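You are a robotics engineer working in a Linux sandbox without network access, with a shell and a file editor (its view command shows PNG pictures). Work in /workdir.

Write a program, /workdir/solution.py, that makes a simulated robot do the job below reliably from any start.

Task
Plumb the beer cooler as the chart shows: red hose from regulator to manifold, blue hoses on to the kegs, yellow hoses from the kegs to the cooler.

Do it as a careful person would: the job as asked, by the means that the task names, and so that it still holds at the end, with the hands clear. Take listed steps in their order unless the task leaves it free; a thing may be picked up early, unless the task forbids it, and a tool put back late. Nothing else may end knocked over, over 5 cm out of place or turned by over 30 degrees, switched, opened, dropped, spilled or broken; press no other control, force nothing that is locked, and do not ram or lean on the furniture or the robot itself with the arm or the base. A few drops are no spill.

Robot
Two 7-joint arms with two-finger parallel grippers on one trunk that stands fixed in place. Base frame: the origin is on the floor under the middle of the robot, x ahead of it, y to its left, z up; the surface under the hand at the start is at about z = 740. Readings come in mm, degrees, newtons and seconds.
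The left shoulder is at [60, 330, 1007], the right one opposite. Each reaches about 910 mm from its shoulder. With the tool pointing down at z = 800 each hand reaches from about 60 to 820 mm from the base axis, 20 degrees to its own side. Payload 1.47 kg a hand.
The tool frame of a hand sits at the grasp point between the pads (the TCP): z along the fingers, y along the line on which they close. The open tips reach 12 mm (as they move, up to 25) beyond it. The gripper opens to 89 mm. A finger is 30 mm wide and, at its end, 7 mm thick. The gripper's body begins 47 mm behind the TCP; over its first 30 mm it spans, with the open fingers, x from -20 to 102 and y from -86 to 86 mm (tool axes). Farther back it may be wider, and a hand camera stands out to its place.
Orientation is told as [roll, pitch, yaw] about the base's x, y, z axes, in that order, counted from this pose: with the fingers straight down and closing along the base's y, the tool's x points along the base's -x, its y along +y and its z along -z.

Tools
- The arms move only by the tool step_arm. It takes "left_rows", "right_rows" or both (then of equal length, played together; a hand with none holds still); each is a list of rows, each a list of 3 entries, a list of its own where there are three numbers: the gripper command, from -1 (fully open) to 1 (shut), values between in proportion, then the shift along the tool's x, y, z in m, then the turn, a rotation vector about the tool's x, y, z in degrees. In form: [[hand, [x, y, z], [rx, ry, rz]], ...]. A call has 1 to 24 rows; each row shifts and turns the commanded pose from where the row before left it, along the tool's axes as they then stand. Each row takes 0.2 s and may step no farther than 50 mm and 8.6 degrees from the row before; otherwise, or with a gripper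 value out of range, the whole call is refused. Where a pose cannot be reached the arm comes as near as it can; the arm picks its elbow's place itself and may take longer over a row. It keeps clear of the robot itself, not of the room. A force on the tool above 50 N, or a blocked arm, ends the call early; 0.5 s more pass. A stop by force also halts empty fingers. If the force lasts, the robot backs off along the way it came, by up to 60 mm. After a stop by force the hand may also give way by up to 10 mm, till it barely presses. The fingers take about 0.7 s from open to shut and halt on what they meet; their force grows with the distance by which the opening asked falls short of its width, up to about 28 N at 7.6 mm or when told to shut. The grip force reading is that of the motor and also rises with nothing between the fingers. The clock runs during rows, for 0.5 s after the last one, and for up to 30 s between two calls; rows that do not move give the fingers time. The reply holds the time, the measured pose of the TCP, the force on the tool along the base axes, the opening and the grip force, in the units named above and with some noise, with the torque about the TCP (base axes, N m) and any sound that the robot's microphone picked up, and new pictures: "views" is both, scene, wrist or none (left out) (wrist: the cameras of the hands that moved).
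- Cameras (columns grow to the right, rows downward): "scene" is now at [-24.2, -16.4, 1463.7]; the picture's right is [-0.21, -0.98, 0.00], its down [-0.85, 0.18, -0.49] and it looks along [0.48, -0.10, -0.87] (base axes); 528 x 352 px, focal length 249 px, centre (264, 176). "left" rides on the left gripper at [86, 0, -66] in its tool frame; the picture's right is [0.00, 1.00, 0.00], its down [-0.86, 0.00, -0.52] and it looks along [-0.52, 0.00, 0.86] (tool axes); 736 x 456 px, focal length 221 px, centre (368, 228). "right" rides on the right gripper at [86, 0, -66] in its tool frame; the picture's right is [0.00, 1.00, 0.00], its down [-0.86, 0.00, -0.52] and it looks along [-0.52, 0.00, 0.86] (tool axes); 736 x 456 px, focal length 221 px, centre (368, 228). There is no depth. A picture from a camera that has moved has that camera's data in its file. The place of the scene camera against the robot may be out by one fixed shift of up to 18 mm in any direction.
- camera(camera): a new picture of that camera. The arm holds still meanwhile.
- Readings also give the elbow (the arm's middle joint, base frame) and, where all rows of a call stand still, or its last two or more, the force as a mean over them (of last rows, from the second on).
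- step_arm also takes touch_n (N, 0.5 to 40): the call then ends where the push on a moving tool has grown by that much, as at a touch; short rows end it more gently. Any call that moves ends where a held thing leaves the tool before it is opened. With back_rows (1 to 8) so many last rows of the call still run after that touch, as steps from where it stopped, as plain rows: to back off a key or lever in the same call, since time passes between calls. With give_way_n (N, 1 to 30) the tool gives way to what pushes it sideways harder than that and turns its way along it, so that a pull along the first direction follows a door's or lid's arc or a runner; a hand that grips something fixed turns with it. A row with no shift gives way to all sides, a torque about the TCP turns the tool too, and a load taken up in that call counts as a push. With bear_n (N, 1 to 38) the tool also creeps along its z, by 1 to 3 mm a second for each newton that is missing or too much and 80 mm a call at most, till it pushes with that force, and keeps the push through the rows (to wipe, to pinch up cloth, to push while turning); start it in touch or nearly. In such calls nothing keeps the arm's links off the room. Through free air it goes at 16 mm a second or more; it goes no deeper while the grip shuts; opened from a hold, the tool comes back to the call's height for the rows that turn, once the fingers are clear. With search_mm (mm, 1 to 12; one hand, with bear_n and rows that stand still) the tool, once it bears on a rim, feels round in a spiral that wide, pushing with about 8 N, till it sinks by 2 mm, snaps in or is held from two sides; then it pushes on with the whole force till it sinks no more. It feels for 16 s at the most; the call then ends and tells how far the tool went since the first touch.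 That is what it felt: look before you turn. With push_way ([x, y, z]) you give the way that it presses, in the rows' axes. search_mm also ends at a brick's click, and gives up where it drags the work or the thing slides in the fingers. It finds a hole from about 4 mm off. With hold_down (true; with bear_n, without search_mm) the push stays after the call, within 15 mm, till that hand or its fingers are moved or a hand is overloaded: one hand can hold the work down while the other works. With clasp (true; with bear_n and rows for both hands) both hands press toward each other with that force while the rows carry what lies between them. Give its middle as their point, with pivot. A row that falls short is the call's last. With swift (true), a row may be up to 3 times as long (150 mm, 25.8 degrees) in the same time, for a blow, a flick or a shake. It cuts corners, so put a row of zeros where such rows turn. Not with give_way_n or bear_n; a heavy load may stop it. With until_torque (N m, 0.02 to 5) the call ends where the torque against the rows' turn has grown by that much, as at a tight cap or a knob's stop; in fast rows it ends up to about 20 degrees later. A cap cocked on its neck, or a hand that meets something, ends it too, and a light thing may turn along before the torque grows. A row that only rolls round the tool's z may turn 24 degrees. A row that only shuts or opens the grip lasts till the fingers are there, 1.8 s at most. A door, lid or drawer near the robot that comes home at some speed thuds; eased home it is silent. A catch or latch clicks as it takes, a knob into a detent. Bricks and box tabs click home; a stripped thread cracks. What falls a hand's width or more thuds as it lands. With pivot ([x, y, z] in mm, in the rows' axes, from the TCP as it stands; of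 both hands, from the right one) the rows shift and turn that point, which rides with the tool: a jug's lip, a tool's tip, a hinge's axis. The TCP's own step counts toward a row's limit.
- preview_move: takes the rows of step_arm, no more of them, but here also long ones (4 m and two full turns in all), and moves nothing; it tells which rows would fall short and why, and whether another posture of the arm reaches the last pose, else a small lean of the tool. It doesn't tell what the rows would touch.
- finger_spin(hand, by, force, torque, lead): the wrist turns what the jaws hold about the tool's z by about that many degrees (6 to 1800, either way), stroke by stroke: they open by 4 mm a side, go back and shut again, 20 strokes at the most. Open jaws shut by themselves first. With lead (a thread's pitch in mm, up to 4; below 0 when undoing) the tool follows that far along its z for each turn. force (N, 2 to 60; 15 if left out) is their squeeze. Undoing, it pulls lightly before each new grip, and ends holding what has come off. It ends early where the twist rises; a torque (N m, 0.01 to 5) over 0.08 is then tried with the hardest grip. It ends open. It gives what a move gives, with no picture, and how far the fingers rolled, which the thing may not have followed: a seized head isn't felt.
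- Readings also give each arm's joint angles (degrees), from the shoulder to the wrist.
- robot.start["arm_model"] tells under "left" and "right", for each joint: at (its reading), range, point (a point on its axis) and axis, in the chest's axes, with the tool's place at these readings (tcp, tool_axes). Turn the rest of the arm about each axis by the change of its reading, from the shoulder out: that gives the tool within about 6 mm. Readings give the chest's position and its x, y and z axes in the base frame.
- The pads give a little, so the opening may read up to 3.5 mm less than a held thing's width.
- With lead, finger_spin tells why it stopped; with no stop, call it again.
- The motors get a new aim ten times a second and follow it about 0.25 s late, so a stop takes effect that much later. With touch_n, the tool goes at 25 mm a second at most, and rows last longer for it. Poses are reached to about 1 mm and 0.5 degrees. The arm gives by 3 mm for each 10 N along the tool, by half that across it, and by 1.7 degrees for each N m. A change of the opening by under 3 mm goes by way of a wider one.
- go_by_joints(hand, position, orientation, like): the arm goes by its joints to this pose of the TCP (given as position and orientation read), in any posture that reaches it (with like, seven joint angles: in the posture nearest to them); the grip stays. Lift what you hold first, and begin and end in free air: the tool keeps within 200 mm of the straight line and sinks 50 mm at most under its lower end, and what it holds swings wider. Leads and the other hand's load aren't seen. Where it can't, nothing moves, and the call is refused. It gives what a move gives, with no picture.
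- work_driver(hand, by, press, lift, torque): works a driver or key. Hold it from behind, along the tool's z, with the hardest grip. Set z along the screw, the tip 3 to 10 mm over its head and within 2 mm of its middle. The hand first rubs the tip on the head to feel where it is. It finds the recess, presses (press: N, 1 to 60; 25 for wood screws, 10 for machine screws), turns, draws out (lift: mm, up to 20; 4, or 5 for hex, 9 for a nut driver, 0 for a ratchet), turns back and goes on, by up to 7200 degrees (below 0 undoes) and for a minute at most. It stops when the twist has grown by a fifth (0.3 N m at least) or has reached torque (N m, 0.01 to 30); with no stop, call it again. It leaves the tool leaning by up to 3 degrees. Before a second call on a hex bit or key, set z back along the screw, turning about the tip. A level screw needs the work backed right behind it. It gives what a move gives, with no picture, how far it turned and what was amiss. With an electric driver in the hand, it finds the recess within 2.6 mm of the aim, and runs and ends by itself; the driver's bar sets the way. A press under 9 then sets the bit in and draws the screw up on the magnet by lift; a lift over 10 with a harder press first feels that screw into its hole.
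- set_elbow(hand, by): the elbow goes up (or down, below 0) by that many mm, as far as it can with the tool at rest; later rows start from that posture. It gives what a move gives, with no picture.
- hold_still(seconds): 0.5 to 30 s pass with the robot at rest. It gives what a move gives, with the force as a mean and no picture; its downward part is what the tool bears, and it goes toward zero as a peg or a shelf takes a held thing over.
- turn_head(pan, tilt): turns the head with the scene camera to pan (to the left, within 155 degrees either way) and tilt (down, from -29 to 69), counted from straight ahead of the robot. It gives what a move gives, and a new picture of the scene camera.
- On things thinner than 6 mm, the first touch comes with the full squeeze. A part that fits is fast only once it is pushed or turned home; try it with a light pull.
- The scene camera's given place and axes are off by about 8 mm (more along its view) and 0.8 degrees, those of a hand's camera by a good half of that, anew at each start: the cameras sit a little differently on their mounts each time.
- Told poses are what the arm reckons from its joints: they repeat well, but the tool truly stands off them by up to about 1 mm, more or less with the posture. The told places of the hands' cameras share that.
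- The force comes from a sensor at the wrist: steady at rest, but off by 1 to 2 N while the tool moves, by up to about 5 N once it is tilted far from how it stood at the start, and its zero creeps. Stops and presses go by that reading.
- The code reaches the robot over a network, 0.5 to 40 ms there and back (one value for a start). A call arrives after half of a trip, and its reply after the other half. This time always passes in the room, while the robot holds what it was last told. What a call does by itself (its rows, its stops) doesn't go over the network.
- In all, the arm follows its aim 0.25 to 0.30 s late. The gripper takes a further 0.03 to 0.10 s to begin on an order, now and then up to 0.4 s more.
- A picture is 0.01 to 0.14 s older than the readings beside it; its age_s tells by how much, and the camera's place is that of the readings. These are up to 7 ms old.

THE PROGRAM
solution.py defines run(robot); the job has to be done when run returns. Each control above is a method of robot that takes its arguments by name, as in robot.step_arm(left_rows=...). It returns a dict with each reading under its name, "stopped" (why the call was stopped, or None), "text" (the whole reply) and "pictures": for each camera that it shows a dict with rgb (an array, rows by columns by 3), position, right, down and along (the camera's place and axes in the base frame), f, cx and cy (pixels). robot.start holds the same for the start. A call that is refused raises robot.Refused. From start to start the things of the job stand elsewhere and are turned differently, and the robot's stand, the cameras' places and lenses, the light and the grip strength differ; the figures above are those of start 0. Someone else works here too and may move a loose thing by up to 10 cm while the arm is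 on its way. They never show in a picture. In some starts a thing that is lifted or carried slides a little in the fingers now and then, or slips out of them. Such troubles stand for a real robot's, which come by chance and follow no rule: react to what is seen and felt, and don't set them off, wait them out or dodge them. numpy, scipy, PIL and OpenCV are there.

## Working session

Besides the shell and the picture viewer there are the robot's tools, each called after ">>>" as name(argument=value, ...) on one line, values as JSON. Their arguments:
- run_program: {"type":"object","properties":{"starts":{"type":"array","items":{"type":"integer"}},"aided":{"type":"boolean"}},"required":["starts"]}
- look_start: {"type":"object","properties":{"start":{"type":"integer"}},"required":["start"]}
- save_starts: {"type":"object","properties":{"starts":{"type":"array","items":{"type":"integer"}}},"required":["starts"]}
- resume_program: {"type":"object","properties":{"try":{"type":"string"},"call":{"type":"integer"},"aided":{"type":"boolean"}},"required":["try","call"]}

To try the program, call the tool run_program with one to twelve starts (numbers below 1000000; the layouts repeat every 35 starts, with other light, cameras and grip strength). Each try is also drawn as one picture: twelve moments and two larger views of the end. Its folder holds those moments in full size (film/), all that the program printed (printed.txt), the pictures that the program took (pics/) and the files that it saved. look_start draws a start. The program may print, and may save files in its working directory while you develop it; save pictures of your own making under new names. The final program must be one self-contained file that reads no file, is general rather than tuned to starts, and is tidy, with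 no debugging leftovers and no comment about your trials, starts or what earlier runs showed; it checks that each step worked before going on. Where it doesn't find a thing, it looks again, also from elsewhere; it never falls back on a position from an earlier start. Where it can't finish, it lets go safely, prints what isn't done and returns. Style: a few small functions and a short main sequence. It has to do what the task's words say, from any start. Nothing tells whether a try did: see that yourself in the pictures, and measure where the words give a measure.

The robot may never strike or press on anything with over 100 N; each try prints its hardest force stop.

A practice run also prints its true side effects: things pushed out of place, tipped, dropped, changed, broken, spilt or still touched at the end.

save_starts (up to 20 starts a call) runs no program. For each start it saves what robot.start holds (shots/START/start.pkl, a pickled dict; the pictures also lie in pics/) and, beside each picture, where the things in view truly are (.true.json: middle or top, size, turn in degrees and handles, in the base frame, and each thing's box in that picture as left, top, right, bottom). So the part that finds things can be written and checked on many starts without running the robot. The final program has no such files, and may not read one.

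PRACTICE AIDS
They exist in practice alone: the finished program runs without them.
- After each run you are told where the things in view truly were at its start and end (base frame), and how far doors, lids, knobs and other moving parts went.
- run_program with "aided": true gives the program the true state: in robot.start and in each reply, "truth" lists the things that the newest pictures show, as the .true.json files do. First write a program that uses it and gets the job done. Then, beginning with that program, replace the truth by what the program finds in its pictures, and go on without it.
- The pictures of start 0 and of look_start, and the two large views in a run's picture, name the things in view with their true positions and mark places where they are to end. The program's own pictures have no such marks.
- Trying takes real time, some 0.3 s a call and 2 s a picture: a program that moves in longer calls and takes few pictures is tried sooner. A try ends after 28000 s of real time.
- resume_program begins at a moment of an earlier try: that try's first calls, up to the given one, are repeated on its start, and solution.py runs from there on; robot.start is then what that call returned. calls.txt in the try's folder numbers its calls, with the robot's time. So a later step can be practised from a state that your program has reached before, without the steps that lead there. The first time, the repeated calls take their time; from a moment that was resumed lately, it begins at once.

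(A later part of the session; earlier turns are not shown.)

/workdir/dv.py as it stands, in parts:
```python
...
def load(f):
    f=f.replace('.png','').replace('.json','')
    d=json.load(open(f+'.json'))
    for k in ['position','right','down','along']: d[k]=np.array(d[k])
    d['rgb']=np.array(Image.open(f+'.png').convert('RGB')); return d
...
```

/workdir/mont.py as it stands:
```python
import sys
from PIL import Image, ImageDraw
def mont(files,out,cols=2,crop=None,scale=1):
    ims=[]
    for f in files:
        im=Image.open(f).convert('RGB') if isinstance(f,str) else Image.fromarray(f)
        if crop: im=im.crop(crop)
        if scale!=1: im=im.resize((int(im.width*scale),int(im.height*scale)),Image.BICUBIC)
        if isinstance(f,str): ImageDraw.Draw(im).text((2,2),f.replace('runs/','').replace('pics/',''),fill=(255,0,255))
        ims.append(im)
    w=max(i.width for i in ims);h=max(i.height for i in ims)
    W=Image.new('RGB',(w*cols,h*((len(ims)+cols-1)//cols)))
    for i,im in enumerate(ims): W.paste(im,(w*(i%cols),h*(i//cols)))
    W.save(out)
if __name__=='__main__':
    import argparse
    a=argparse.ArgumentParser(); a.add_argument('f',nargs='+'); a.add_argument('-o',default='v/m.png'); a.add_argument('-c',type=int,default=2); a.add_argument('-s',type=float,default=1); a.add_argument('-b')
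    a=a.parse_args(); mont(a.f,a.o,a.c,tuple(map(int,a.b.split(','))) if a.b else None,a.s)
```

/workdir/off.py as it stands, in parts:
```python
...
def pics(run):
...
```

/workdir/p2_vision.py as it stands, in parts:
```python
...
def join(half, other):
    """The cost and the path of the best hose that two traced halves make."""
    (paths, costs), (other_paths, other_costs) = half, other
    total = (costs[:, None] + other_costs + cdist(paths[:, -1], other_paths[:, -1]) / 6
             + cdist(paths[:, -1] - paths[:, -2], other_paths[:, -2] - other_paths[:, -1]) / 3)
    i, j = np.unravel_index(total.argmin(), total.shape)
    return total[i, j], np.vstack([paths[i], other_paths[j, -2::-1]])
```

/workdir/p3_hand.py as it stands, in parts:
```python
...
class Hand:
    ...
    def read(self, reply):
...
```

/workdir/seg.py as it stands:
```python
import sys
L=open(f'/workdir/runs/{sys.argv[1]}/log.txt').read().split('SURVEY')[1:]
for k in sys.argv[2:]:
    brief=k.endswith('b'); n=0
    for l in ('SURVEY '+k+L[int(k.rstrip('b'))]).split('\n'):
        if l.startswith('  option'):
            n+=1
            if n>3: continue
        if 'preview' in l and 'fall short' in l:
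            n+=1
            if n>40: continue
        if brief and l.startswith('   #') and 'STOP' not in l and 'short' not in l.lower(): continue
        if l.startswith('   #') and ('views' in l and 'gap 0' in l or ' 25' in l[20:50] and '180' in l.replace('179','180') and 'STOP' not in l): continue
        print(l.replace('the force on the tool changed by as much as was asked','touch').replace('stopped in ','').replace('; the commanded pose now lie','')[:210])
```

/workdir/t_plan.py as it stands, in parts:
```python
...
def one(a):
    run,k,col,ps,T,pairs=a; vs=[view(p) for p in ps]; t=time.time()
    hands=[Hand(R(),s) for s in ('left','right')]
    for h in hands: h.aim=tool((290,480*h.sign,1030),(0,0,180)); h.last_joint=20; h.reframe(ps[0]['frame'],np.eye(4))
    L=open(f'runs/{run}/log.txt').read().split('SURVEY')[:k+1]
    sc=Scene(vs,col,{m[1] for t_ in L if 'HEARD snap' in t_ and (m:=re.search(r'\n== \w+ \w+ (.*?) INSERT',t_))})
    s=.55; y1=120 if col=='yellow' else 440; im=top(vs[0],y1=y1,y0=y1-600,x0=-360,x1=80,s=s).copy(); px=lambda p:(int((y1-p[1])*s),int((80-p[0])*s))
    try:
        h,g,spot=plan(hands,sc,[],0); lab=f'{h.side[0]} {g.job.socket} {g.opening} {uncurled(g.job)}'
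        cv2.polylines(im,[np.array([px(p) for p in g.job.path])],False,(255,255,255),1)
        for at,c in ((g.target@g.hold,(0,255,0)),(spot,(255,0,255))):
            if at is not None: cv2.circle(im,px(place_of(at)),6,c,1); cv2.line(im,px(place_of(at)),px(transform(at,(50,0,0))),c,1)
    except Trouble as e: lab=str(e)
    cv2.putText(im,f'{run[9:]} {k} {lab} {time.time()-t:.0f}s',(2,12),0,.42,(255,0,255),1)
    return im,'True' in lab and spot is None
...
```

>>> run_program(starts=[0,4,9,12,19,24], aided=true)

```text
start 0: the program ran to its end; ended at 1479 s after 727 calls; force stops 3, the hardest at 53 N; side effects: none; picture: runs/011_start0/film.png
truly, at the start (base frame, mm): red hose middle [382.0, 126.0, 748.0]; red hose plug middle [454.0, 31.0, 749.0], turned -87.0 degrees; red hose plug middle [431.0, 16.0, 748.0], turned -159.0 degrees; blue hose middle [401.0, 181.0, 744.0]; blue hose plug middle [356.0, 31.0, 748.0], turned 90.0 degrees; blue hose plug middle [380.0, 24.0, 748.0], turned 147.0 degrees; blue hose middle [285.0, 147.0, 744.0]; blue hose plug middle [289.0, -11.0, 748.0], turned 162.0 degrees; blue hose plug middle [331.0, -5.0, 748.0], turned 46.0 degrees; yellow hose middle [477.0, -326.0, 744.0]; yellow hose plug middle [412.0, -181.0, 748.0], turned 41.0 degrees; yellow hose plug middle [453.0, -170.0, 748.0], turned 141.0 degrees; yellow hose middle [347.0, -265.0, 744.0]; yellow hose plug middle [268.0, -127.0, 748.0], turned 47.0 degrees; yellow hose plug middle [307.0, -111.0, 748.0], turned 146.0 degrees
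truly, at the end (base frame, mm): red hose middle [373.0, 297.0, 778.0]; red hose plug middle [488.0, 350.0, 790.0], turned 82.0 degrees; red hose plug middle [488.0, 245.0, 790.0], turned 90.0 degrees; blue hose middle [405.0, -14.0, 841.0]; blue hose plug middle [516.0, -146.0, 928.0], turned -79.0 degrees; blue hose plug middle [488.0, 145.0, 790.0], turned 34.0 degrees; blue hose middle [376.0, 80.0, 832.0]; blue hose plug middle [488.0, 195.0, 790.0], turned 106.0 degrees; blue hose plug middle [516.0, 24.0, 928.0], turned 92.0 degrees; yellow hose middle [403.0, -169.0, 837.0]; yellow hose plug middle [488.0, -340.0, 790.0], turned 75.0 degrees; yellow hose plug middle [516.0, -24.0, 928.0], turned 87.0 degrees; yellow hose middle [372.0, -274.0, 818.0]; yellow hose plug middle [516.0, -194.0, 928.0], turned 73.0 degrees; yellow hose plug middle [488.0, -409.0, 790.0], turned 90.0 degrees
red hose: something is under the fingers
red hose: something is under the fingers
red hose: something is under the fingers
red hose: something is under the fingers
red hose: the plug did not snap in
blue hose: the fingers do not hold it
blue hose: the plug did not snap in
yellow hose: something is under the fingers
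yellow hose: something is under the fingers
yellow hose: something is under the fingers
not done: [(9, []), (9, []), (10, [])]

start 4: the program ran to its end; ended at 1466 s after 705 calls; force stops 0; side effects: none; picture: runs/011_start4/film.png
truly, at the start (base frame, mm): red hose middle [554.0, 257.0, 744.0]; red hose plug middle [497.0, 146.0, 749.0], turned 67.0 degrees; red hose plug middle [538.0, 134.0, 748.0], turned 128.0 degrees; blue hose middle [490.0, 122.0, 745.0]; blue hose plug middle [535.0, 19.0, 748.0], turned 82.0 degrees; blue hose plug middle [572.0, 1.0, 748.0], turned 141.0 degrees; blue hose middle [357.0, 121.0, 744.0]; blue hose plug middle [311.0, -31.0, 748.0], turned 145.0 degrees; blue hose plug middle [353.0, -38.0, 748.0], turned 27.0 degrees; yellow hose middle [559.0, -287.0, 745.0]; yellow hose plug middle [543.0, -148.0, 748.0], turned 75.0 degrees; yellow hose plug middle [580.0, -129.0, 748.0], turned -166.0 degrees; yellow hose middle [486.0, -210.0, 744.0]; yellow hose plug middle [456.0, -54.0, 748.0], turned 29.0 degrees; yellow hose plug middle [498.0, -52.0, 748.0], turned 123.0 degrees
truly, at the end (base frame, mm): red hose middle [490.0, 218.0, 784.0]; red hose plug middle [587.0, 300.0, 790.0], turned -91.0 degrees; red hose plug middle [588.0, 195.0, 790.0], turned 89.0 degrees; blue hose middle [528.0, -89.0, 809.0]; blue hose plug middle [588.0, 95.0, 790.0], turned -122.0 degrees; blue hose plug middle [616.0, -196.0, 928.0], turned 87.0 degrees; blue hose middle [468.0, 29.0, 821.0]; blue hose plug middle [616.0, -26.0, 928.0], turned -91.0 degrees; blue hose plug middle [588.0, 145.0, 790.0], turned 66.0 degrees; yellow hose middle [482.0, -321.0, 820.0]; yellow hose plug middle [588.0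, -459.0, 790.0], turned 89.0 degrees; yellow hose plug middle [616.0, -244.0, 928.0], turned -85.0 degrees; yellow hose middle [490.0, -225.0, 820.0]; yellow hose plug middle [586.0, -390.0, 790.0], turned 88.0 degrees; yellow hose plug middle [616.0, -75.0, 928.0], turned 87.0 degrees
red hose: something is under the fingers
red hose: something is under the fingers
red hose: something is under the fingers
red hose: something is under the fingers
red hose: something is under the fingers
red hose: something is under the fingers
blue hose: something is under the fingers
blue hose: something is under the fingers
blue hose: something is under the fingers
blue hose: something is under the fingers
yellow hose: the fingers do not hold it
yellow hose: no plug can be taken
not done: [(10, []), (9, []), (10, [])]

start 9: the program ran to its end; ended at 653 s after 324 calls; force stops 0; side effects: none; picture: runs/011_start9/film.png
truly, at the start (base frame, mm): red hose middle [461.0, 100.0, 744.0]; red hose plug middle [396.0, -1.0, 748.0], turned -10.0 degrees; red hose plug middle [432.0, -23.0, 748.0], turned 131.0 degrees; blue hose middle [322.0, 26.0, 744.0]; blue hose plug middle [332.0, -132.0, 748.0], turned 164.0 degrees; blue hose plug middle [373.0, -124.0, 748.0], turned 48.0 degrees; blue hose middle [238.0, 59.0, 744.0]; blue hose plug middle [206.0, -96.0, 748.0], turned 149.0 degrees; blue hose plug middle [248.0, -99.0, 748.0], turned 33.0 degrees; yellow hose middle [356.0, -410.0, 744.0]; yellow hose plug middle [342.0, -252.0, 748.0], turned 22.0 degrees; yellow hose plug middle [384.0, -254.0, 748.0], turned 122.0 degrees; yellow hose middle [267.0, -405.0, 744.0]; yellow hose plug middle [238.0, -249.0, 748.0], turned 27.0 degrees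; yellow hose plug middle [280.0, -247.0, 748.0], turned 127.0 degrees
truly, at the end (base frame, mm): red hose middle [371.0, 189.0, 769.0]; red hose plug middle [488.0, 145.0, 790.0], turned -85.0 degrees; red hose plug middle [488.0, 250.0, 790.0], turned 73.0 degrees; blue hose middle [382.0, -120.0, 818.0]; blue hose plug middle [516.0, -246.0, 928.0], turned -92.0 degrees; blue hose plug middle [488.0, 45.0, 790.0], turned 71.0 degrees; blue hose middle [367.0, -21.0, 821.0]; blue hose plug middle [516.0, -76.0, 928.0], turned -91.0 degrees; blue hose plug middle [488.0, 95.0, 790.0], turned -63.0 degrees; yellow hose middle [383.0, -265.0, 824.0]; yellow hose plug middle [516.0, -124.0, 928.0], turned -86.0 degrees; yellow hose plug middle [488.0, -441.0, 790.0], turned 68.0 degrees; yellow hose middle [371.0, -375.0, 819.0]; yellow hose plug middle [516.0, -294.0, 928.0], turned -87.0 degrees; yellow hose plug middle [488.0, -509.0, 790.0], turned 88.0 degrees
not done: [(2, []), (4, []), (4, [])]

start 12: the program ran to its end; ended at 873 s after 426 calls; force stops 0; side effects: none; picture: runs/011_start12/film.png
truly, at the start (base frame, mm): red hose middle [466.0, 367.0, 748.0]; red hose plug middle [458.0, 247.0, 749.0], turned -99.0 degrees; red hose plug middle [476.0, 244.0, 748.0], turned -144.0 degrees; blue hose middle [416.0, 342.0, 746.0]; blue hose plug middle [313.0, 220.0, 748.0], turned -33.0 degrees; blue hose plug middle [338.0, 208.0, 748.0], turned -38.0 degrees; blue hose middle [227.0, 331.0, 744.0]; blue hose plug middle [205.0, 174.0, 748.0], turned 153.0 degrees; blue hose plug middle [247.0, 174.0, 748.0], turned 36.0 degrees; yellow hose middle [393.0, -107.0, 744.0]; yellow hose plug middle [421.0, 49.0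, 748.0], turned 6.0 degrees; yellow hose plug middle [461.0, 36.0, 748.0], turned 106.0 degrees; yellow hose middle [231.0, -67.0, 744.0]; yellow hose plug middle [256.0, 90.0, 748.0], turned 8.0 degrees; yellow hose plug middle [296.0, 78.0, 748.0], turned 108.0 degrees
truly, at the end (base frame, mm): red hose middle [378.0, 399.0, 770.0]; red hose plug middle [488.0, 450.0, 790.0], turned -88.0 degrees; red hose plug middle [488.0, 345.0, 790.0], turned -89.0 degrees; blue hose middle [384.0, 79.0, 812.0]; blue hose plug middle [516.0, -46.0, 927.0], turned -103.0 degrees; blue hose plug middle [488.0, 245.0, 790.0], turned -90.0 degrees; blue hose middle [377.0, 180.0, 831.0]; blue hose plug middle [488.0, 295.0, 790.0], turned 128.0 degrees; blue hose plug middle [516.0, 124.0, 928.0], turned 95.0 degrees; yellow hose middle [384.0, -65.0, 822.0]; yellow hose plug middle [516.0, 76.0, 928.0], turned -83.0 degrees; yellow hose plug middle [488.0, -241.0, 790.0], turned 86.0 degrees; yellow hose middle [371.0, -175.0, 819.0]; yellow hose plug middle [516.0, -94.0, 928.0], turned -88.0 degrees; yellow hose plug middle [488.0, -309.0, 790.0], turned -84.0 degrees
red hose: no plug can be taken
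not done: [(4, []), (4, []), (7, [])]

start 19: the program ran to its end; ended at 812 s after 399 calls; force stops 0; side effects: none; picture: runs/011_start19/film.png
truly, at the start (base frame, mm): red hose middle [347.0, 190.0, 746.0]; red hose plug middle [381.0, 67.0, 748.0], turned 9.0 degrees; red hose plug middle [457.0, 118.0, 748.0], turned 47.0 degrees; blue hose middle [339.0, 50.0, 744.0]; blue hose plug middle [342.0, -104.0, 748.0], turned -173.0 degrees; blue hose plug middle [390.0, -105.0, 748.0], turned 175.0 degrees; blue hose middle [222.0, 39.0, 744.0]; blue hose plug middle [240.0, -119.0, 748.0], turned 174.0 degrees; blue hose plug middle [281.0, -108.0, 748.0], turned 53.0 degrees; yellow hose middle [330.0, -377.0, 745.0]; yellow hose plug middle [373.0, -227.0, 748.0], turned -22.0 degrees; yellow hose plug middle [390.0, -230.0, 748.0], turned -18.0 degrees; yellow hose middle [266.0, -393.0, 750.0]; yellow hose plug middle [186.0, -259.0, 749.0], turned 16.0 degrees; yellow hose plug middle [231.0, -241.0, 748.0], turned 10.0 degrees
truly, at the end (base frame, mm): red hose middle [370.0, 198.0, 769.0]; red hose plug middle [488.0, 145.0, 790.0], turned -89.0 degrees; red hose plug middle [488.0, 250.0, 790.0], turned 92.0 degrees; blue hose middle [393.0, -125.0, 804.0]; blue hose plug middle [515.0, -246.0, 928.0], turned -108.0 degrees; blue hose plug middle [488.0, 45.0, 790.0], turned 94.0 degrees; blue hose middle [367.0, -21.0, 821.0]; blue hose plug middle [516.0, -76.0, 928.0], turned -95.0 degrees; blue hose plug middle [488.0, 95.0, 790.0], turned 110.0 degrees; yellow hose middle [424.0, -290.0, 831.0]; yellow hose plug middle [488.0, -441.0, 790.0], turned -90.0 degrees; yellow hose plug middle [516.0, -125.0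, 928.0], turned -89.0 degrees; yellow hose middle [405.0, -351.0, 797.0]; yellow hose plug middle [488.0, -509.0, 790.0], turned 89.0 degrees; yellow hose plug middle [367.0, -160.0, 779.0], turned 7.0 degrees
yellow hose: something is under the fingers
yellow hose: the hoses cannot be told apart
yellow hose: the hoses cannot be told apart
yellow hose: the hoses cannot be told apart
yellow hose: no plug can be taken
yellow hose: no plug can be taken
yellow hose: no plug can be taken
not done: [(2, []), (4, []), (11, ['keg 2 BIERE'])]

start 24: the program ran to its end; ended at 1448 s after 693 calls; force stops 0; side effects: none; picture: runs/011_start24/film.png
truly, at the start (base frame, mm): red hose middle [454.0, 289.0, 744.0]; red hose plug middle [411.0, 172.0, 748.0], turned 108.0 degrees; red hose plug middle [453.0, 165.0, 748.0], turned 155.0 degrees; blue hose middle [355.0, 151.0, 745.0]; blue hose plug middle [404.0, 0.0, 748.0], turned -158.0 degrees; blue hose plug middle [439.0, 18.0, 748.0], turned -155.0 degrees; blue hose middle [355.0, 261.0, 746.0]; blue hose plug middle [241.0, 148.0, 749.0], turned -101.0 degrees; blue hose plug middle [295.0, 112.0, 749.0], turned -81.0 degrees; yellow hose middle [410.0, -221.0, 744.0]; yellow hose plug middle [467.0, -73.0, 748.0], turned 16.0 degrees; yellow hose plug middle [497.0, -89.0, 748.0], turned 32.0 degrees; yellow hose middle [393.0, -277.0, 747.0]; yellow hose plug middle [272.0, -176.0, 748.0], turned -93.0 degrees; yellow hose plug middle [293.0, -157.0, 748.0], turned -44.0 degrees
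truly, at the end (base frame, mm): red hose middle [370.0, 297.0, 769.0]; red hose plug middle [488.0, 245.0, 790.0], turned -87.0 degrees; red hose plug middle [488.0, 350.0, 790.0], turned 91.0 degrees; blue hose middle [385.0, -18.0, 814.0]; blue hose plug middle [515.0, -145.0, 927.0], turned -98.0 degrees; blue hose plug middle [485.0, 145.0, 790.0], turned 88.0 degrees; blue hose middle [229.0, 78.0, 674.0]; blue hose plug middle [343.0, -82.0, 765.0], turned -159.0 degrees; yellow hose middle [290.0, -157.0, 744.0]; yellow hose plug middle [297.0, -3.0, 748.0], turned -5.0 degrees; yellow hose plug middle [315.0, -3.0, 748.0], turned -15.0 degrees; yellow hose middle [384.0, -165.0, 822.0]; yellow hose plug middle [516.0, -24.0, 928.0], turned -85.0 degrees; yellow hose plug middle [488.0, -341.0, 790.0], turned 89.0 degrees
blue hose: the fingers do not hold it
blue hose: the fingers do not hold it
blue hose: no plug can be taken
yellow hose: no plug can be taken
yellow hose: no plug can be taken
yellow hose: no plug can be taken
yellow hose: no plug can be taken
yellow hose: no plug can be taken
yellow hose: no plug can be taken
not done: [(3, []), (16, ['manifold GAZ 1', 'keg 1 GAZ']), (12, ['cooler 2', 'keg 2 BIERE'])]
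```

```bash
cd /workdir; cat > tr.py <<'E'
import sys,glob,re
for d in sorted(glob.glob(f'/workdir/runs/{sys.argv[1]}*')):
    L=open(d+'/log.txt').read().split('SURVEY')[1:]; out=[]
    for k,t in enumerate(L):
        m=re.search(r'\n== (\w+) \w+ (.*?) (INSERT|DRAG) <[^>]*> (\S+)',t); tr=re.search(r'TROUBLE \w+ (.*)',t)
        s=f'{k}{t.split()[0][0]}'+('' if not m else ('I' if m[3]=='INSERT' else 'D' if m[4][0]=='1' else 'H')+('~' if m[3]=='INSERT' and 'uncurled False' in t else ''))
        if tr: s+='('+next((v for a,v in {'under':'under','do not hold':'hold','snap':'snap','no plug':'none','apart':'apart','no longer':'gone'}.items() if a in tr[1]),tr[1][:50])+')'
        if 'pop' in t: s+='POP'
        if 'thud' in t: s+='THUD'
        if re.search(r'STOP.*(above|blocked|overload)',t): s+='FORCE'
        out.append(s)
    print(d.split('/')[-1],*out)
E
python3 tr.py 011; python3 seg.py 011_start4 0 | tail -12; grep -h STOP runs/011*/log.txt | sed 's/.*STOP//; s/[0-9.]\+/N/g' | sort | uniq -c
```

```text
011_start0 0rH(under) 1rH(under) 2rH(under) 3rH(under) 4rH 5rI~(snap) 6rI~ 7rH 8rI 9r 10bH 11bI 12bI(hold) 13bI 14bI~ 15bI(snap)THUD 16bH 17bH 18bI 19b 20yI~ 21yD 22yH(under) 23yH(under) 24yH(under) 25yH 26yI 27yH 28yI 29yI 30y
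011_start12 0r(none) 1rH 2rI~ 3rI~ 4r 5bI 6bI 7bI~ 8bI 9b 10yH 11yH 12yI 13yI 14yH 15yI 16yI 17y
011_start19 0rI 1rI 2r 3bI 4bI 5bI 6bI 7b 8yH(under) 9yH 10yI 11yI 12yI~ 13y(apart) 14y(apart) 15y(apart) 16y(none) 17y(none) 18y(none) 19y
011_start24 0rI 1rH 2rI 3r 4bI 5bI 6bH 7bH 8bH 9bH 10bH 11bH 12bH 13bH 14bH 15bI~(hold) 16bI~(hold) 17b(none) 18bH 19bH 20b 21yH 22yH 23yH 24yH 25yI 26yI 27y(none) 28y(none) 29y(none) 30y(none) 31y(none) 32y(none) 33y
011_start4 0rI(under) 1rI(under) 2rI~ 3rH 4rH(under) 5rH(under) 6rH(under) 7rH(under) 8rH 9rI 10r 11bH(under) 12bI~ 13bH(under) 14bH(under) 15bH(under) 16bH 17bI~ 18bI 19bI 20b 21yI~ 22yI 23yH 24yH(hold) 25yH 26y(none) 27yH 28yH 29yI 30yI 31y
011_start9 0rI 1rI 2r 3bI 4bI 5bI 6bI 7b 8yI 9yI 10yI 11yI 12y
   #52 t98 L 19 <-55.0 206.1 97.3|0.2 0.1 72.5> F [-0.2, 0.1, -0.1] gap 0.0 J [59, -42, -103]
close [0.06] [0.06] moved <-0.5 0.2 -0.0|0.0 -0.1 0.2>
   #54 t101 L 2 touch_n <-59.6 192.1 52.6|0.1 0.1 72.6> F [-0.4, 0.3, -0.2] gap 0.0 J [59, -39, -105]
   #55 t102 L 1 <-59.7 192.1 52.5|0.1 0.1 72.6> F [-0.1, 0.3, -0.1] gap 21.9 J [58, -39, -105]
   #56 t104 L 6 touch_n <-60.0 191.4 32.6|-0.2 0.1 72.5> F [-2.1, 0.0, 1.0] gap 21.9 J [57, -37, -106] STOP row 6 (left hand): touch; the commanded pose now li
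   #57 t105 L 1 <-61.9 192.4 31.6|-0.2 0.0 72.4> F [-4.8, 0.2, -0.2] gap 26.9 J [57, -37, -106]
   #58 t108 L 12 touch_n <-60.1 192.1 92.9|-0.2 0.1 72.5> F [-0.2, -0.1, -0.1] gap 27.5 J [60, -41, -101]
   #59 t109 L 4 <-59.7 192.8 254.6|-0.3 0.1 72.5> F [0.1, -0.1, -0.6] gap 27.5 J [64, -46, -92]
!! TROUBLE red something is under the fingers
   #60 t113 L 16 <-311.2 529.7 290.2|0.0 -0.1 -179.6> F [-0.3, 0.2, -0.2] gap 0.0 J [19, -34, -1]
   #61 t114 L go_by_joints <-309.5 530.9 290.3|0.1 0.3 179.9> F [-0.7, 0.2, 0.3] gap 0.0 J [52, -42, 22]

     18  stopped in row N (left hand): it sank and bears again, or is held from two sides; the commanded pose is now th [N -N N]
     11  stopped in row N (left hand): it sank and bears again, or is held from two sides; the commanded pose is now th [N N N]
      4  stopped in row N (left hand): the force on the tool changed by as much as was asked; the commanded pose now l
     26  stopped in row N (left hand): the force on the tool changed by as much as was asked; the commanded pose now li
      2  stopped in row N (left hand): the force on the tool passed its limit at N N (the readings are from after the 
      1  stopped in row N (left hand): the force on the tool passed its limit at N N (the readings are from after the  [N N N]
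      1  stopped in row N (left hand): the held thing left the tool; the commanded pose is now the measured one [N N N]
     12  stopped in row N (right hand): it sank and bears again, or is held from two sides; the commanded pose is now t [N -N N]
     14  stopped in row N (right hand): it sank and bears again, or is held from two sides; the commanded pose is now t [N N N]
     10  stopped in row N (right hand): the force on the tool changed by as much as was asked; the commanded pose now 
     12  stopped in row N (right hand): the force on the tool changed by as much as was asked; the commanded pose now l
```

```bash
cd /workdir && sed -i 's/(above|blocked|overload)/(limit|blocked|overload)/' tr.py; cat > und.py <<'E'
from off import *
ims=[]
for d in sorted(glob.glob(f'/workdir/runs/{sys.argv[1]}*')):
    run=d.split('/')[-1]; P=pics(run); last=None
    for k,t in enumerate(open(d+'/log.txt').read().split('SURVEY')[1:]):
        if sys.argv[2] in t:
            L=t.split('\n'); i=next(i for i,l in enumerate(L) if l.startswith('=='))
            opt=[l for l in L[:i] if 'option' in l][-1]; st=[l for l in L[i:] if 'STOP' in l][:1]
            print(run[9:],k,opt[9:],*[re.search(r'<.*\]',l.split(' gap')[0])[0] for l in st],*[l.split('moved')[1] for l in L if l.startswith('close')])
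            n=int(re.search(r'#(\d+)',[l for l in L[i:] if 'views' in l][0])[1]); im=np.array(Image.open(P[n]['file']).convert('RGB'))[110:330,258:478].copy()
            cv2.putText(im,f'{run[9:]} {k}',(2,14),0,.5,(255,0,255),1); ims.append(im)
mont(ims,'v/m.png',6)
E
python3 und.py 011 'under the'
```

```text
0 0 <-80.2 60.3 25.7|0.0 0.0 108.6> 12 6.07 20.00 11.08 <-81.7 59.2 36.2|0.1 0.2 104.6> F [-0.2, 0.1, 1.3]  <0.0 -1.5 0.0|0.0 0.0 -4.0>
0 1 <-83.5 77.2 25.0|0.0 0.0 111.5> 12 4.53 20.00 10.48 <-85.9 75.7 34.6|0.2 -0.1 123.7> F [0.8, -0.1, 2.2]  <0.0 -3.0 0.0|0.0 0.0 12.0>
0 2 <-76.4 59.6 25.0|0.0 0.0 108.2> 20 6.86 20.00 9.08 <-77.6 58.7 37.0|0.1 0.3 108.1> F [-0.3, 0.4, 1.9]  <-0.0 -1.5 0.0|0.0 0.0 0.0>
0 3 <-81.8 75.6 25.4|0.0 0.0 109.9> 12 3.97 20.00 7.45 <-84.0 73.9 34.2|-0.2 0.0 121.8> F [-0.8, 0.2, 3.2]  <0.0 -3.5 0.0|0.0 0.0 12.0>
0 22 <-186.5 -305.5 25.0|0.0 0.0 -107.4> 20 6.14 20.00 11.08 <-185.7 -305.5 30.7|0.3 0.1 -103.6> F [-0.6, -0.2, 0.6]  <0.0 0.0 0.0|0.0 0.0 4.0>
0 23 <-206.6 -346.3 25.0|0.0 0.0 -122.4> 20 16.82 15.15 9.70 <-204.7 -345.8 31.4|-0.2 -0.1 -118.5> F [-0.3, 0.2, 3.0]  <0.0 -0.5 0.0|0.0 0.0 4.0>
0 24 <-192.0 -319.4 25.0|0.0 0.0 -113.9> 20 5.93 20.00 10.49 <-189.4 -320.2 31.6|0.3 -0.1 -110.0> F [1.1, 0.2, 2.7]  <-0.0 -1.0 0.0|0.0 0.0 4.0>
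19 8 <-124.3 -179.6 25.0|0.0 0.0 72.4> 20 16.20 17.34 10.88 <-124.7 -179.5 29.4|0.1 0.0 72.3> F [0.1, 0.6, 0.4]  <0.0 0.5 0.0|0.0 0.0 0.0>
4 0 <-59.9 191.5 26.5|0.0 0.0 72.4> 22 13.12 20.00 12.51 <-60.0 191.4 32.6|-0.2 0.1 72.5> F [-2.1, 0.0, 1.0]  <-0.5 0.2 -0.0|0.0 -0.1 0.2>
4 1 <-59.8 191.5 26.5|0.0 0.0 72.4> 22 13.12 20.00 9.51 <-59.5 191.8 33.6|-0.1 0.0 72.6> F [0.2, -0.4, -0.3]  <-0.5 0.1 -0.0|-0.0 -0.1 0.2>
4 4 <-79.6 340.5 25.0|0.0 0.0 149.4> 20 20.00 20.00 7.68 <-78.0 339.2 42.6|-0.3 0.2 153.2> F [-1.8, -0.4, 3.4]  <0.0 0.0 0.0|0.0 0.0 4.0>
4 5 <-89.3 357.2 25.0|0.0 0.0 146.0> 20 14.58 20.00 7.28 <-86.6 359.3 43.7|-0.1 0.3 150.2> F [-0.5, -0.3, 2.7]  <0.0 1.5 0.0|0.0 0.0 4.0>
4 6 <-100.8 367.4 25.0|0.0 0.0 141.6> 20 10.90 20.00 6.68 <-100.7 367.3 31.1|0.1 -0.3 137.6> F [-0.2, 0.8, 0.7]  <0.0 -0.5 0.0|0.0 0.0 -4.0>
4 7 <-106.9 353.3 25.0|0.0 0.0 152.8> 20 9.41 20.00 6.68 <-105.0 353.3 30.9|0.2 0.3 156.9> F [1.1, 0.2, 3.1]  <-0.0 1.0 0.0|0.0 0.0 4.0>
4 11 <-76.0 122.1 25.0|0.0 0.0 143.4> 20 20.00 18.69 9.83 <-75.2 122.6 31.1|0.0 0.0 147.2> F [-0.5, 0.7, 1.0]  <-0.0 0.5 0.0|0.0 0.0 4.0>
4 13 <-107.6 102.1 25.0|0.0 0.0 -159.8> 20 9.08 16.69 7.68 <-106.5 103.5 32.6|0.3 0.4 -143.7> F [0.6, 1.4, 3.1]  <-0.0 0.5 0.0|0.0 0.0 16.0>
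4 14 <-91.6 106.9 25.0|0.0 0.0 20.1> 20 13.50 20.00 7.08 <-88.8 107.7 35.4|0.0 -0.6 20.2> F [1.4, 0.9, 3.6]  <0.0 0.0 0.0|0.0 0.0 0.0>
4 15 <-125.8 94.9 25.0|0.0 0.0 -163.0> 20 11.21 20.00 7.08 <-125.0 95.2 31.6|0.0 0.2 -162.6> F [0.1, 1.5, 2.0]  <-0.0 -0.0 0.0|0.0 0.0 0.0>
```

View /workdir/v/m.png

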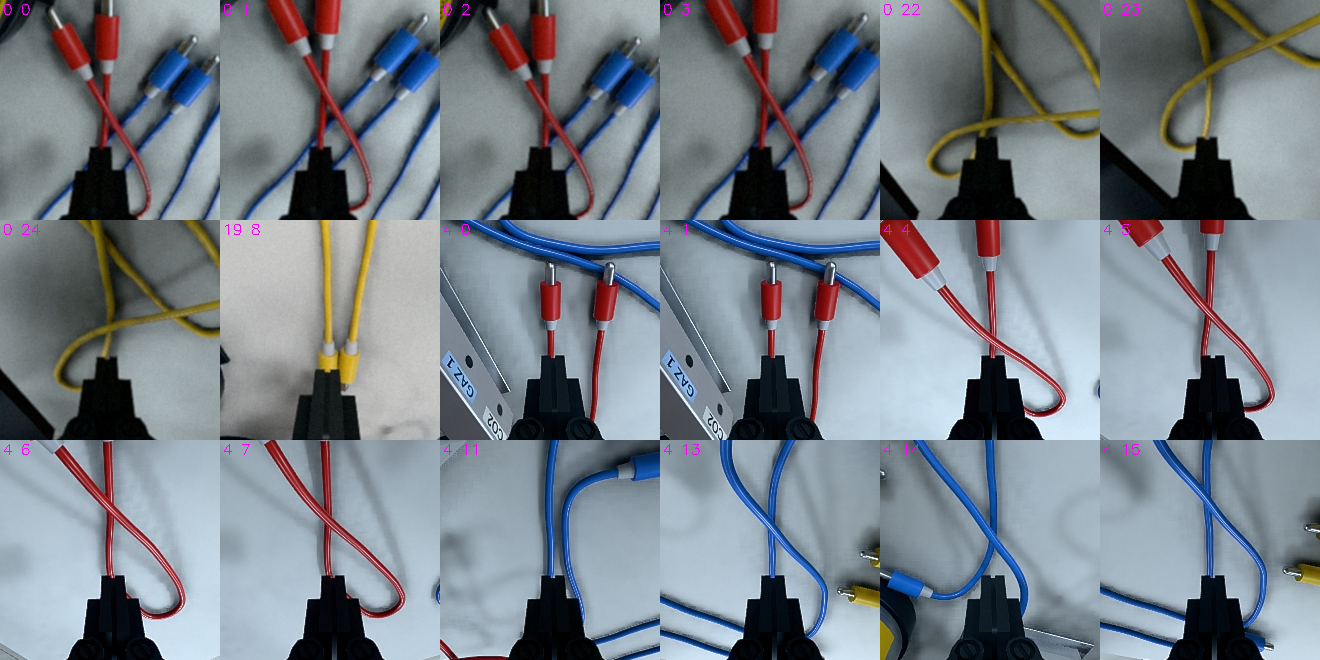

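```bash
cd /workdir && python3 seg.py 011_start0 5 | sed -n '/^==/,/TROUBLE/p' | cut -c1-170; python3 seg.py 011_start0 12b 15b | grep -v option | cut -c1-170; python3 story.py 011_start24 4 5 6 7 8 9 10 11 12 13 14 15 16 17 21 22 23 24 25 27
```

```text
== left red regulator INSERT <-42.9 17.2 10.2|-0.0 3.9 -24.2> 16.00 <-11.6 0.0 20.8|0.0 -15.0 0.0> 22 uncurled False None
   #150 t284 L 24 <-53.0 25.7 255.1|-1.0 -10.0 -0.6> F [-0.2, -0.4, -0.5] gap 0.0 J [92, -50, -134]
   #151 t286 L 7 <-50.2 21.7 103.9|-0.1 -11.0 -24.2> F [0.0, -0.1, 0.1] gap 0.0 J [89, -49, -176]
close [0.13] [0.04] moved <-0.5 -0.0 0.0|0.0 0.0 0.1>
   #153 t289 L 2 touch_n <-56.9 23.5 57.2|-0.1 -11.0 -24.1> F [-0.4, -0.3, -0.1] gap 0.0 J [73, -33, -176]
   #154 t290 L 1 <-57.3 23.6 56.9|-0.1 -11.0 -24.1> F [-0.4, -0.4, 0.1] gap 22.0 J [73, -33, -176]
   #155 t292 L 6 touch_n <-51.9 21.5 32.6|0.0 -11.4 -24.1> F [-0.6, 0.0, 1.7] gap 22.0 J [66, -25, -176]
   #156 t293 L 1 <-52.7 21.4 32.7|-0.1 -11.5 -24.1> F [0.4, -1.0, 2.4] gap 16.0 J [66, -24, -176]
   #157 t298 L 24 <-115.9 325.8 180.5|0.2 -14.7 -1.5> F [-0.1, -1.3, -0.5] gap 16.0 J [41, -40, -150]
   #158 t300 L 6 <-70.8 350.8 105.5|0.2 -15.1 -0.1> F [-0.3, -0.6, -0.6] gap 16.0 J [49, -59, -151]
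   #159 t301 L 1 views <-71.1 350.6 105.6|0.2 -15.2 -0.1> F [-0.2, -0.5, -0.3] gap 16.0 J [48, -59, -151]
in hand [0.2] <-4.3 0.4 -0.7|0.0 4.3 0.3>
   #160 t303 L 2 touch_n <-43.4 349.4 69.3|0.1 -21.1 -0.2> F [-0.4, -0.6, -0.4] gap 16.0 J [64, -75, -157]
   #161 t309 L 4 bear_n search_mm <-20.6 349.9 72.3|0.8 -12.2 -0.2> F [-3.5, -0.9, -4.9] gap 15.6 J [101, -106, -170] STOP row 4 (left hand): the force on the tool passed
wiggle [0 -5 0] <-2.5 0.2 -0.6|-0.8 7.1 -0.1>
   #162 t310 L 17 bear_n <-20.8 349.7 71.9|1.4 -13.0 -0.4> F [-6.0, -0.9, -1.7] gap 15.6 J [101, -106, -169] STOP row 4 (left hand): the force on the tool passed its limi
wiggle [0 0 4] <-2.2 0.0 -0.3|-1.4 6.3 0.1>
   #163 t312 L 17 bear_n <-20.5 349.5 72.1|1.3 -12.3 0.3> F [-5.2, -0.4, -1.4] gap 15.6 J [102, -107, -168] STOP row 4 (left hand): the force on the tool passed its limit
wiggle [0 10 0] <-2.6 -0.2 -0.4|-1.5 7.0 -0.6>
   #164 t316 L 17 bear_n <-20.5 349.2 71.1|1.4 -11.6 0.4> F [-10.8, -1.2, 2.2] gap 16.0 J [101, -106, -164]
depth [2.3, -0.48, 0.23]
   #165 t317 L 5 <-57.8 349.6 72.7|1.3 -12.1 0.4> F [0.0, -0.4, -0.5] gap 15.2 J [63, -71, -156]
lay_down
   #166 t323 L 24 touch_n <-76.8 266.3 101.6|1.0 -11.7 -10.4> F [-0.2, -0.4, -0.6] gap 15.2 J [62, -56, -152]
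   #167 t328 L 24 touch_n <-95.1 148.8 101.6|0.7 -11.8 -26.2> F [-0.3, -0.3, -0.7] gap 15.2 J [78, -53, -157]
   #168 t334 L 24 touch_n <-112.5 31.8 102.8|0.3 -11.6 -41.7> F [-0.2, -0.1, -0.5] gap 15.2 J [138, -96, -172]
   #169 t336 L 12 touch_n <-122.2 -27.8 102.3|-0.2 -11.6 -49.5> F [-0.3, -0.3, -0.3] gap 15.2 J [154, -106, -151]
   #170 t340 L 15 touch_n <-121.7 -27.7 34.3|-0.2 -11.5 -49.4> F [-0.2, 0.0, 1.2] gap 15.2 J [163, -117, -136] STOP row 15 (left hand): touch; the commanded pose now l
   #171 t341 L 1 <-121.7 -27.7 34.3|-0.2 -11.5 -49.4> F [-0.4, -0.6, -0.1] gap 28.1 J [163, -117, -136]
   #172 t344 L 12 touch_n <-130.1 -19.0 92.8|-0.2 -11.5 -49.5> F [-0.4, -0.3, -0.3] gap 28.1 J [149, -101, -143]
   #173 t346 L 4 <-129.8 -19.1 254.7|-0.1 -11.4 -49.9> F [-0.6, -0.2, -0.2] gap 28.1 J [128, -68, -153]
!! TROUBLE red the plug did not snap in
SURVEY 12b blue [V306 V308 V310 V312]
 plug blue <-209.3 -8.6 8.0|0.0 0.0 -81.3> mis 0.06 err [2.09, 0.08, 0.06]
 plug blue <-157.4 -44.2 8.0|0.0 0.0 -92.3> mis 0.17 err [1.58, 0.39, -0.94]
 plug blue <-162.6 3.7 10.1|0.0 14.3 21.0> mis 0.39 err [9.3, 8.95, 1.63]
 MISSED [-170.14, -4.58, 7.94]
 costs {(0, 1):32 (0, 2):9 (0, 3):60 (1, 2):29 (1, 3):60 (2, 3):60} [[0 2] [1 3]]
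plan cpu 2.0
== right blue keg 2 GAZ INSERT <-157.4 -44.2 8.0|0.0 0.0 -92.3> 16.00 <-6.0 0.0 18.5|0.0 0.0 180.0> 28 uncurled True None
close [0.15] [0.06] moved <0.3 -1.7 -0.0|-0.0 -0.1 0.2>
!! TROUBLE blue the fingers do not hold it
 holds manifold GAZ 2 <1.2 0.4 0.1|0.0 1.5 0.3> [0.08]

SURVEY 15b blue [V379 V381 V383 V385]
 plug blue <-143.3 44.6 15.1|0.0 -13.9 -76.7> mis 0.26 err [3.4, 0.21, 7.63]
 MISSED [-146.26, 42.48, 7.94]
 costs {(0, 1):4 (0, 2):60 (0, 3):60 (1, 2):60 (1, 3):60 (2, 3):8} [[0 1] [2 3]]
plan cpu 1.5
== left blue keg 1 GAZ INSERT <-143.3 44.6 15.1|0.0 -13.9 -76.7> 16.00 <-6.0 -5.2 20.9|-14.0 0.0 180.0> 28 uncurled True None
close [0.32] [0.09] moved <2.2 -4.1 0.0|-0.0 0.2 -3.2>
in hand [0.41] <8.2 0.2 1.1|0.0 3.2 -0.2>
   #396 t803 L 4 bear_n search_mm <-1.2 27.6 207.2|0.0 5.0 -179.9> F [-0.1, 0.1, -0.6] gap 0.0 J [92, -62, 22] HEARD thud STOP row 4 (left hand): the held thing left the 
wiggle [0 -5 0] <0.1 -3.9 0.3|0.0 1.8 0.1>
wiggle [0 0 4] <12.4 -2.4 2.3|0.5 0.2 0.4>
wiggle [0 10 0] <12.2 -2.6 2.5|0.2 0.6 0.3>
depth [12.21, 2.12, -2.24]
!! TROUBLE blue the plug did not snap in
 holds manifold GAZ 2 <0.9 -0.3 0.0|-0.0 0.6 2.7> [0.07]
 holds keg 2 GAZ <0.3 0.3 -0.0|0.0 -0.8 -1.2> [0.06]
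 holds manifold GAZ 1 <1.3 0.0 -0.1|0.0 -0.2 1.8> [0.08]
```

View /workdir/v/m.png

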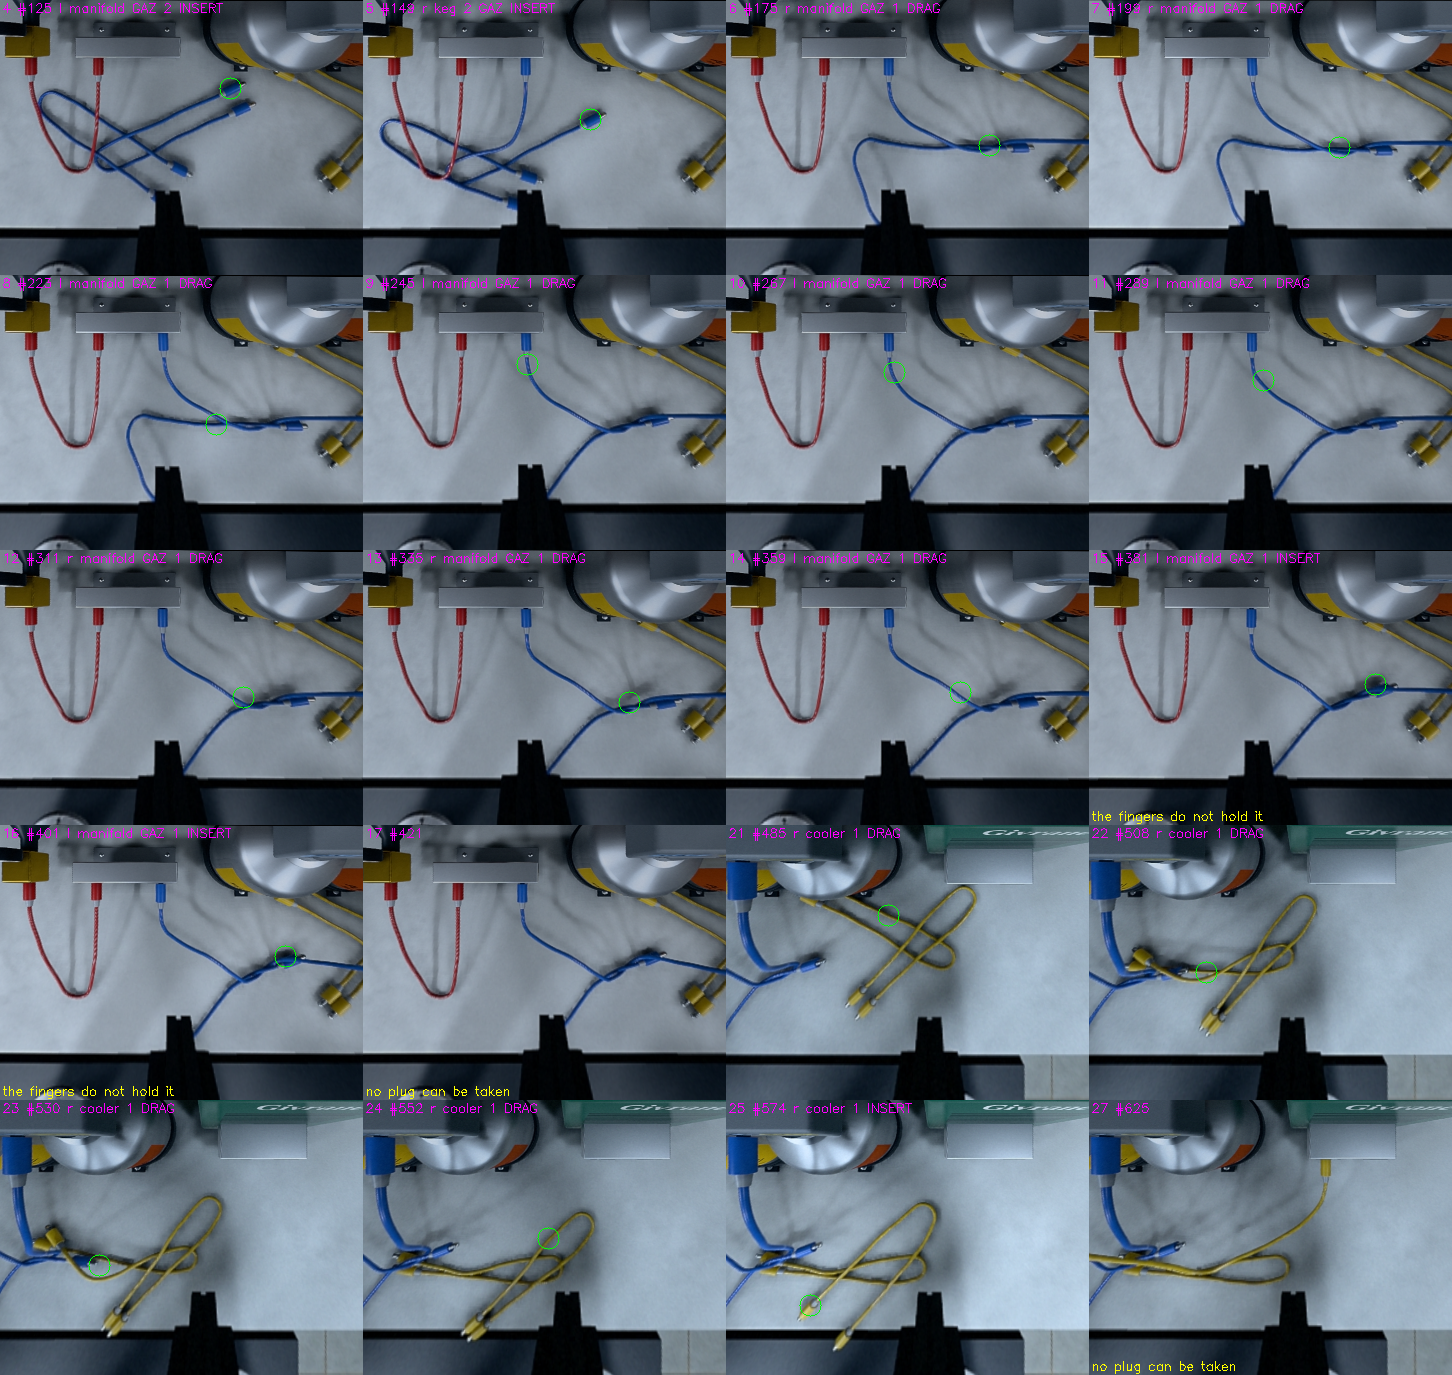

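```bash
cd /workdir && python3 - <<'E'
import json,glob,numpy as np
for k in range(35):
    best=max((json.load(open(f))['things'] for f in glob.glob(f'shots/{k}/pics/*.true.json')),key=len)
    s=' '.join(f"{t['name'][0]}{int(t['centre'][2]-744)}/{int(t['top_z']-748)}" for t in best if 'corners' in t)
    if any(t['top_z']>749 for t in best if 'corners' in t): print(k,s,end=' || ')
E
python3 story.py 011_start19 8 10 11 12 13 16
```

```text
0 r4/5 b0/0 b0/0 y0/0 y0/0 || 1 r2/3 b2/3 b5/14 y0/0 y0/0 || 2 r1/3 b3/8 b2/6 y0/0 y0/0 || 3 r2/2 b3/4 b0/0 y0/0 y0/0 || 5 r3/4 b4/3 b0/0 y0/0 y-1/0 || 6 r0/0 b2/2 b0/0 y1/2 y1/1 || 10 r4/7 b0/0 b-14/1 y1/1 y0/0 || 11 r0/0 b0/0 b0/0 y0/0 y1/6 || 12 r4/3 b2/6 b0/0 y0/0 y0/0 || 13 r0/0 b12/12 b0/0 y0/0 y0/0 || 14 r0/0 b2/7 b-1/0 y2/3 y5/6 || 16 r1/5 b6/14 b1/2 y0/0 y0/0 || 17 r0/0 b0/0 b1/3 y0/0 y0/0 || 19 r2/2 b0/0 b0/0 y1/2 y6/7 || 21 r3/3 b9/11 b1/1 y0/0 y0/0 || 24 r0/0 b1/2 b2/3 y0/0 y3/2 || 25 r0/0 b2/6 b1/3 y0/0 y0/0 || 27 r2/4 b0/0 b-9/1 y0/0 y-1/0 || 28 r0/0 b13/17 b0/0 y4/4 y4/7 || 29 r0/0 b0/0 b0/0 y1/2 y3/3 || 32 r3/4 b4/9 b0/0 y0/0 y0/0 || 33 r5/6 b1/1 b0/0 y0/0 y0/0 || 34 r0/0 b0/0 b0/0 y3/3 y1/3 || 
```

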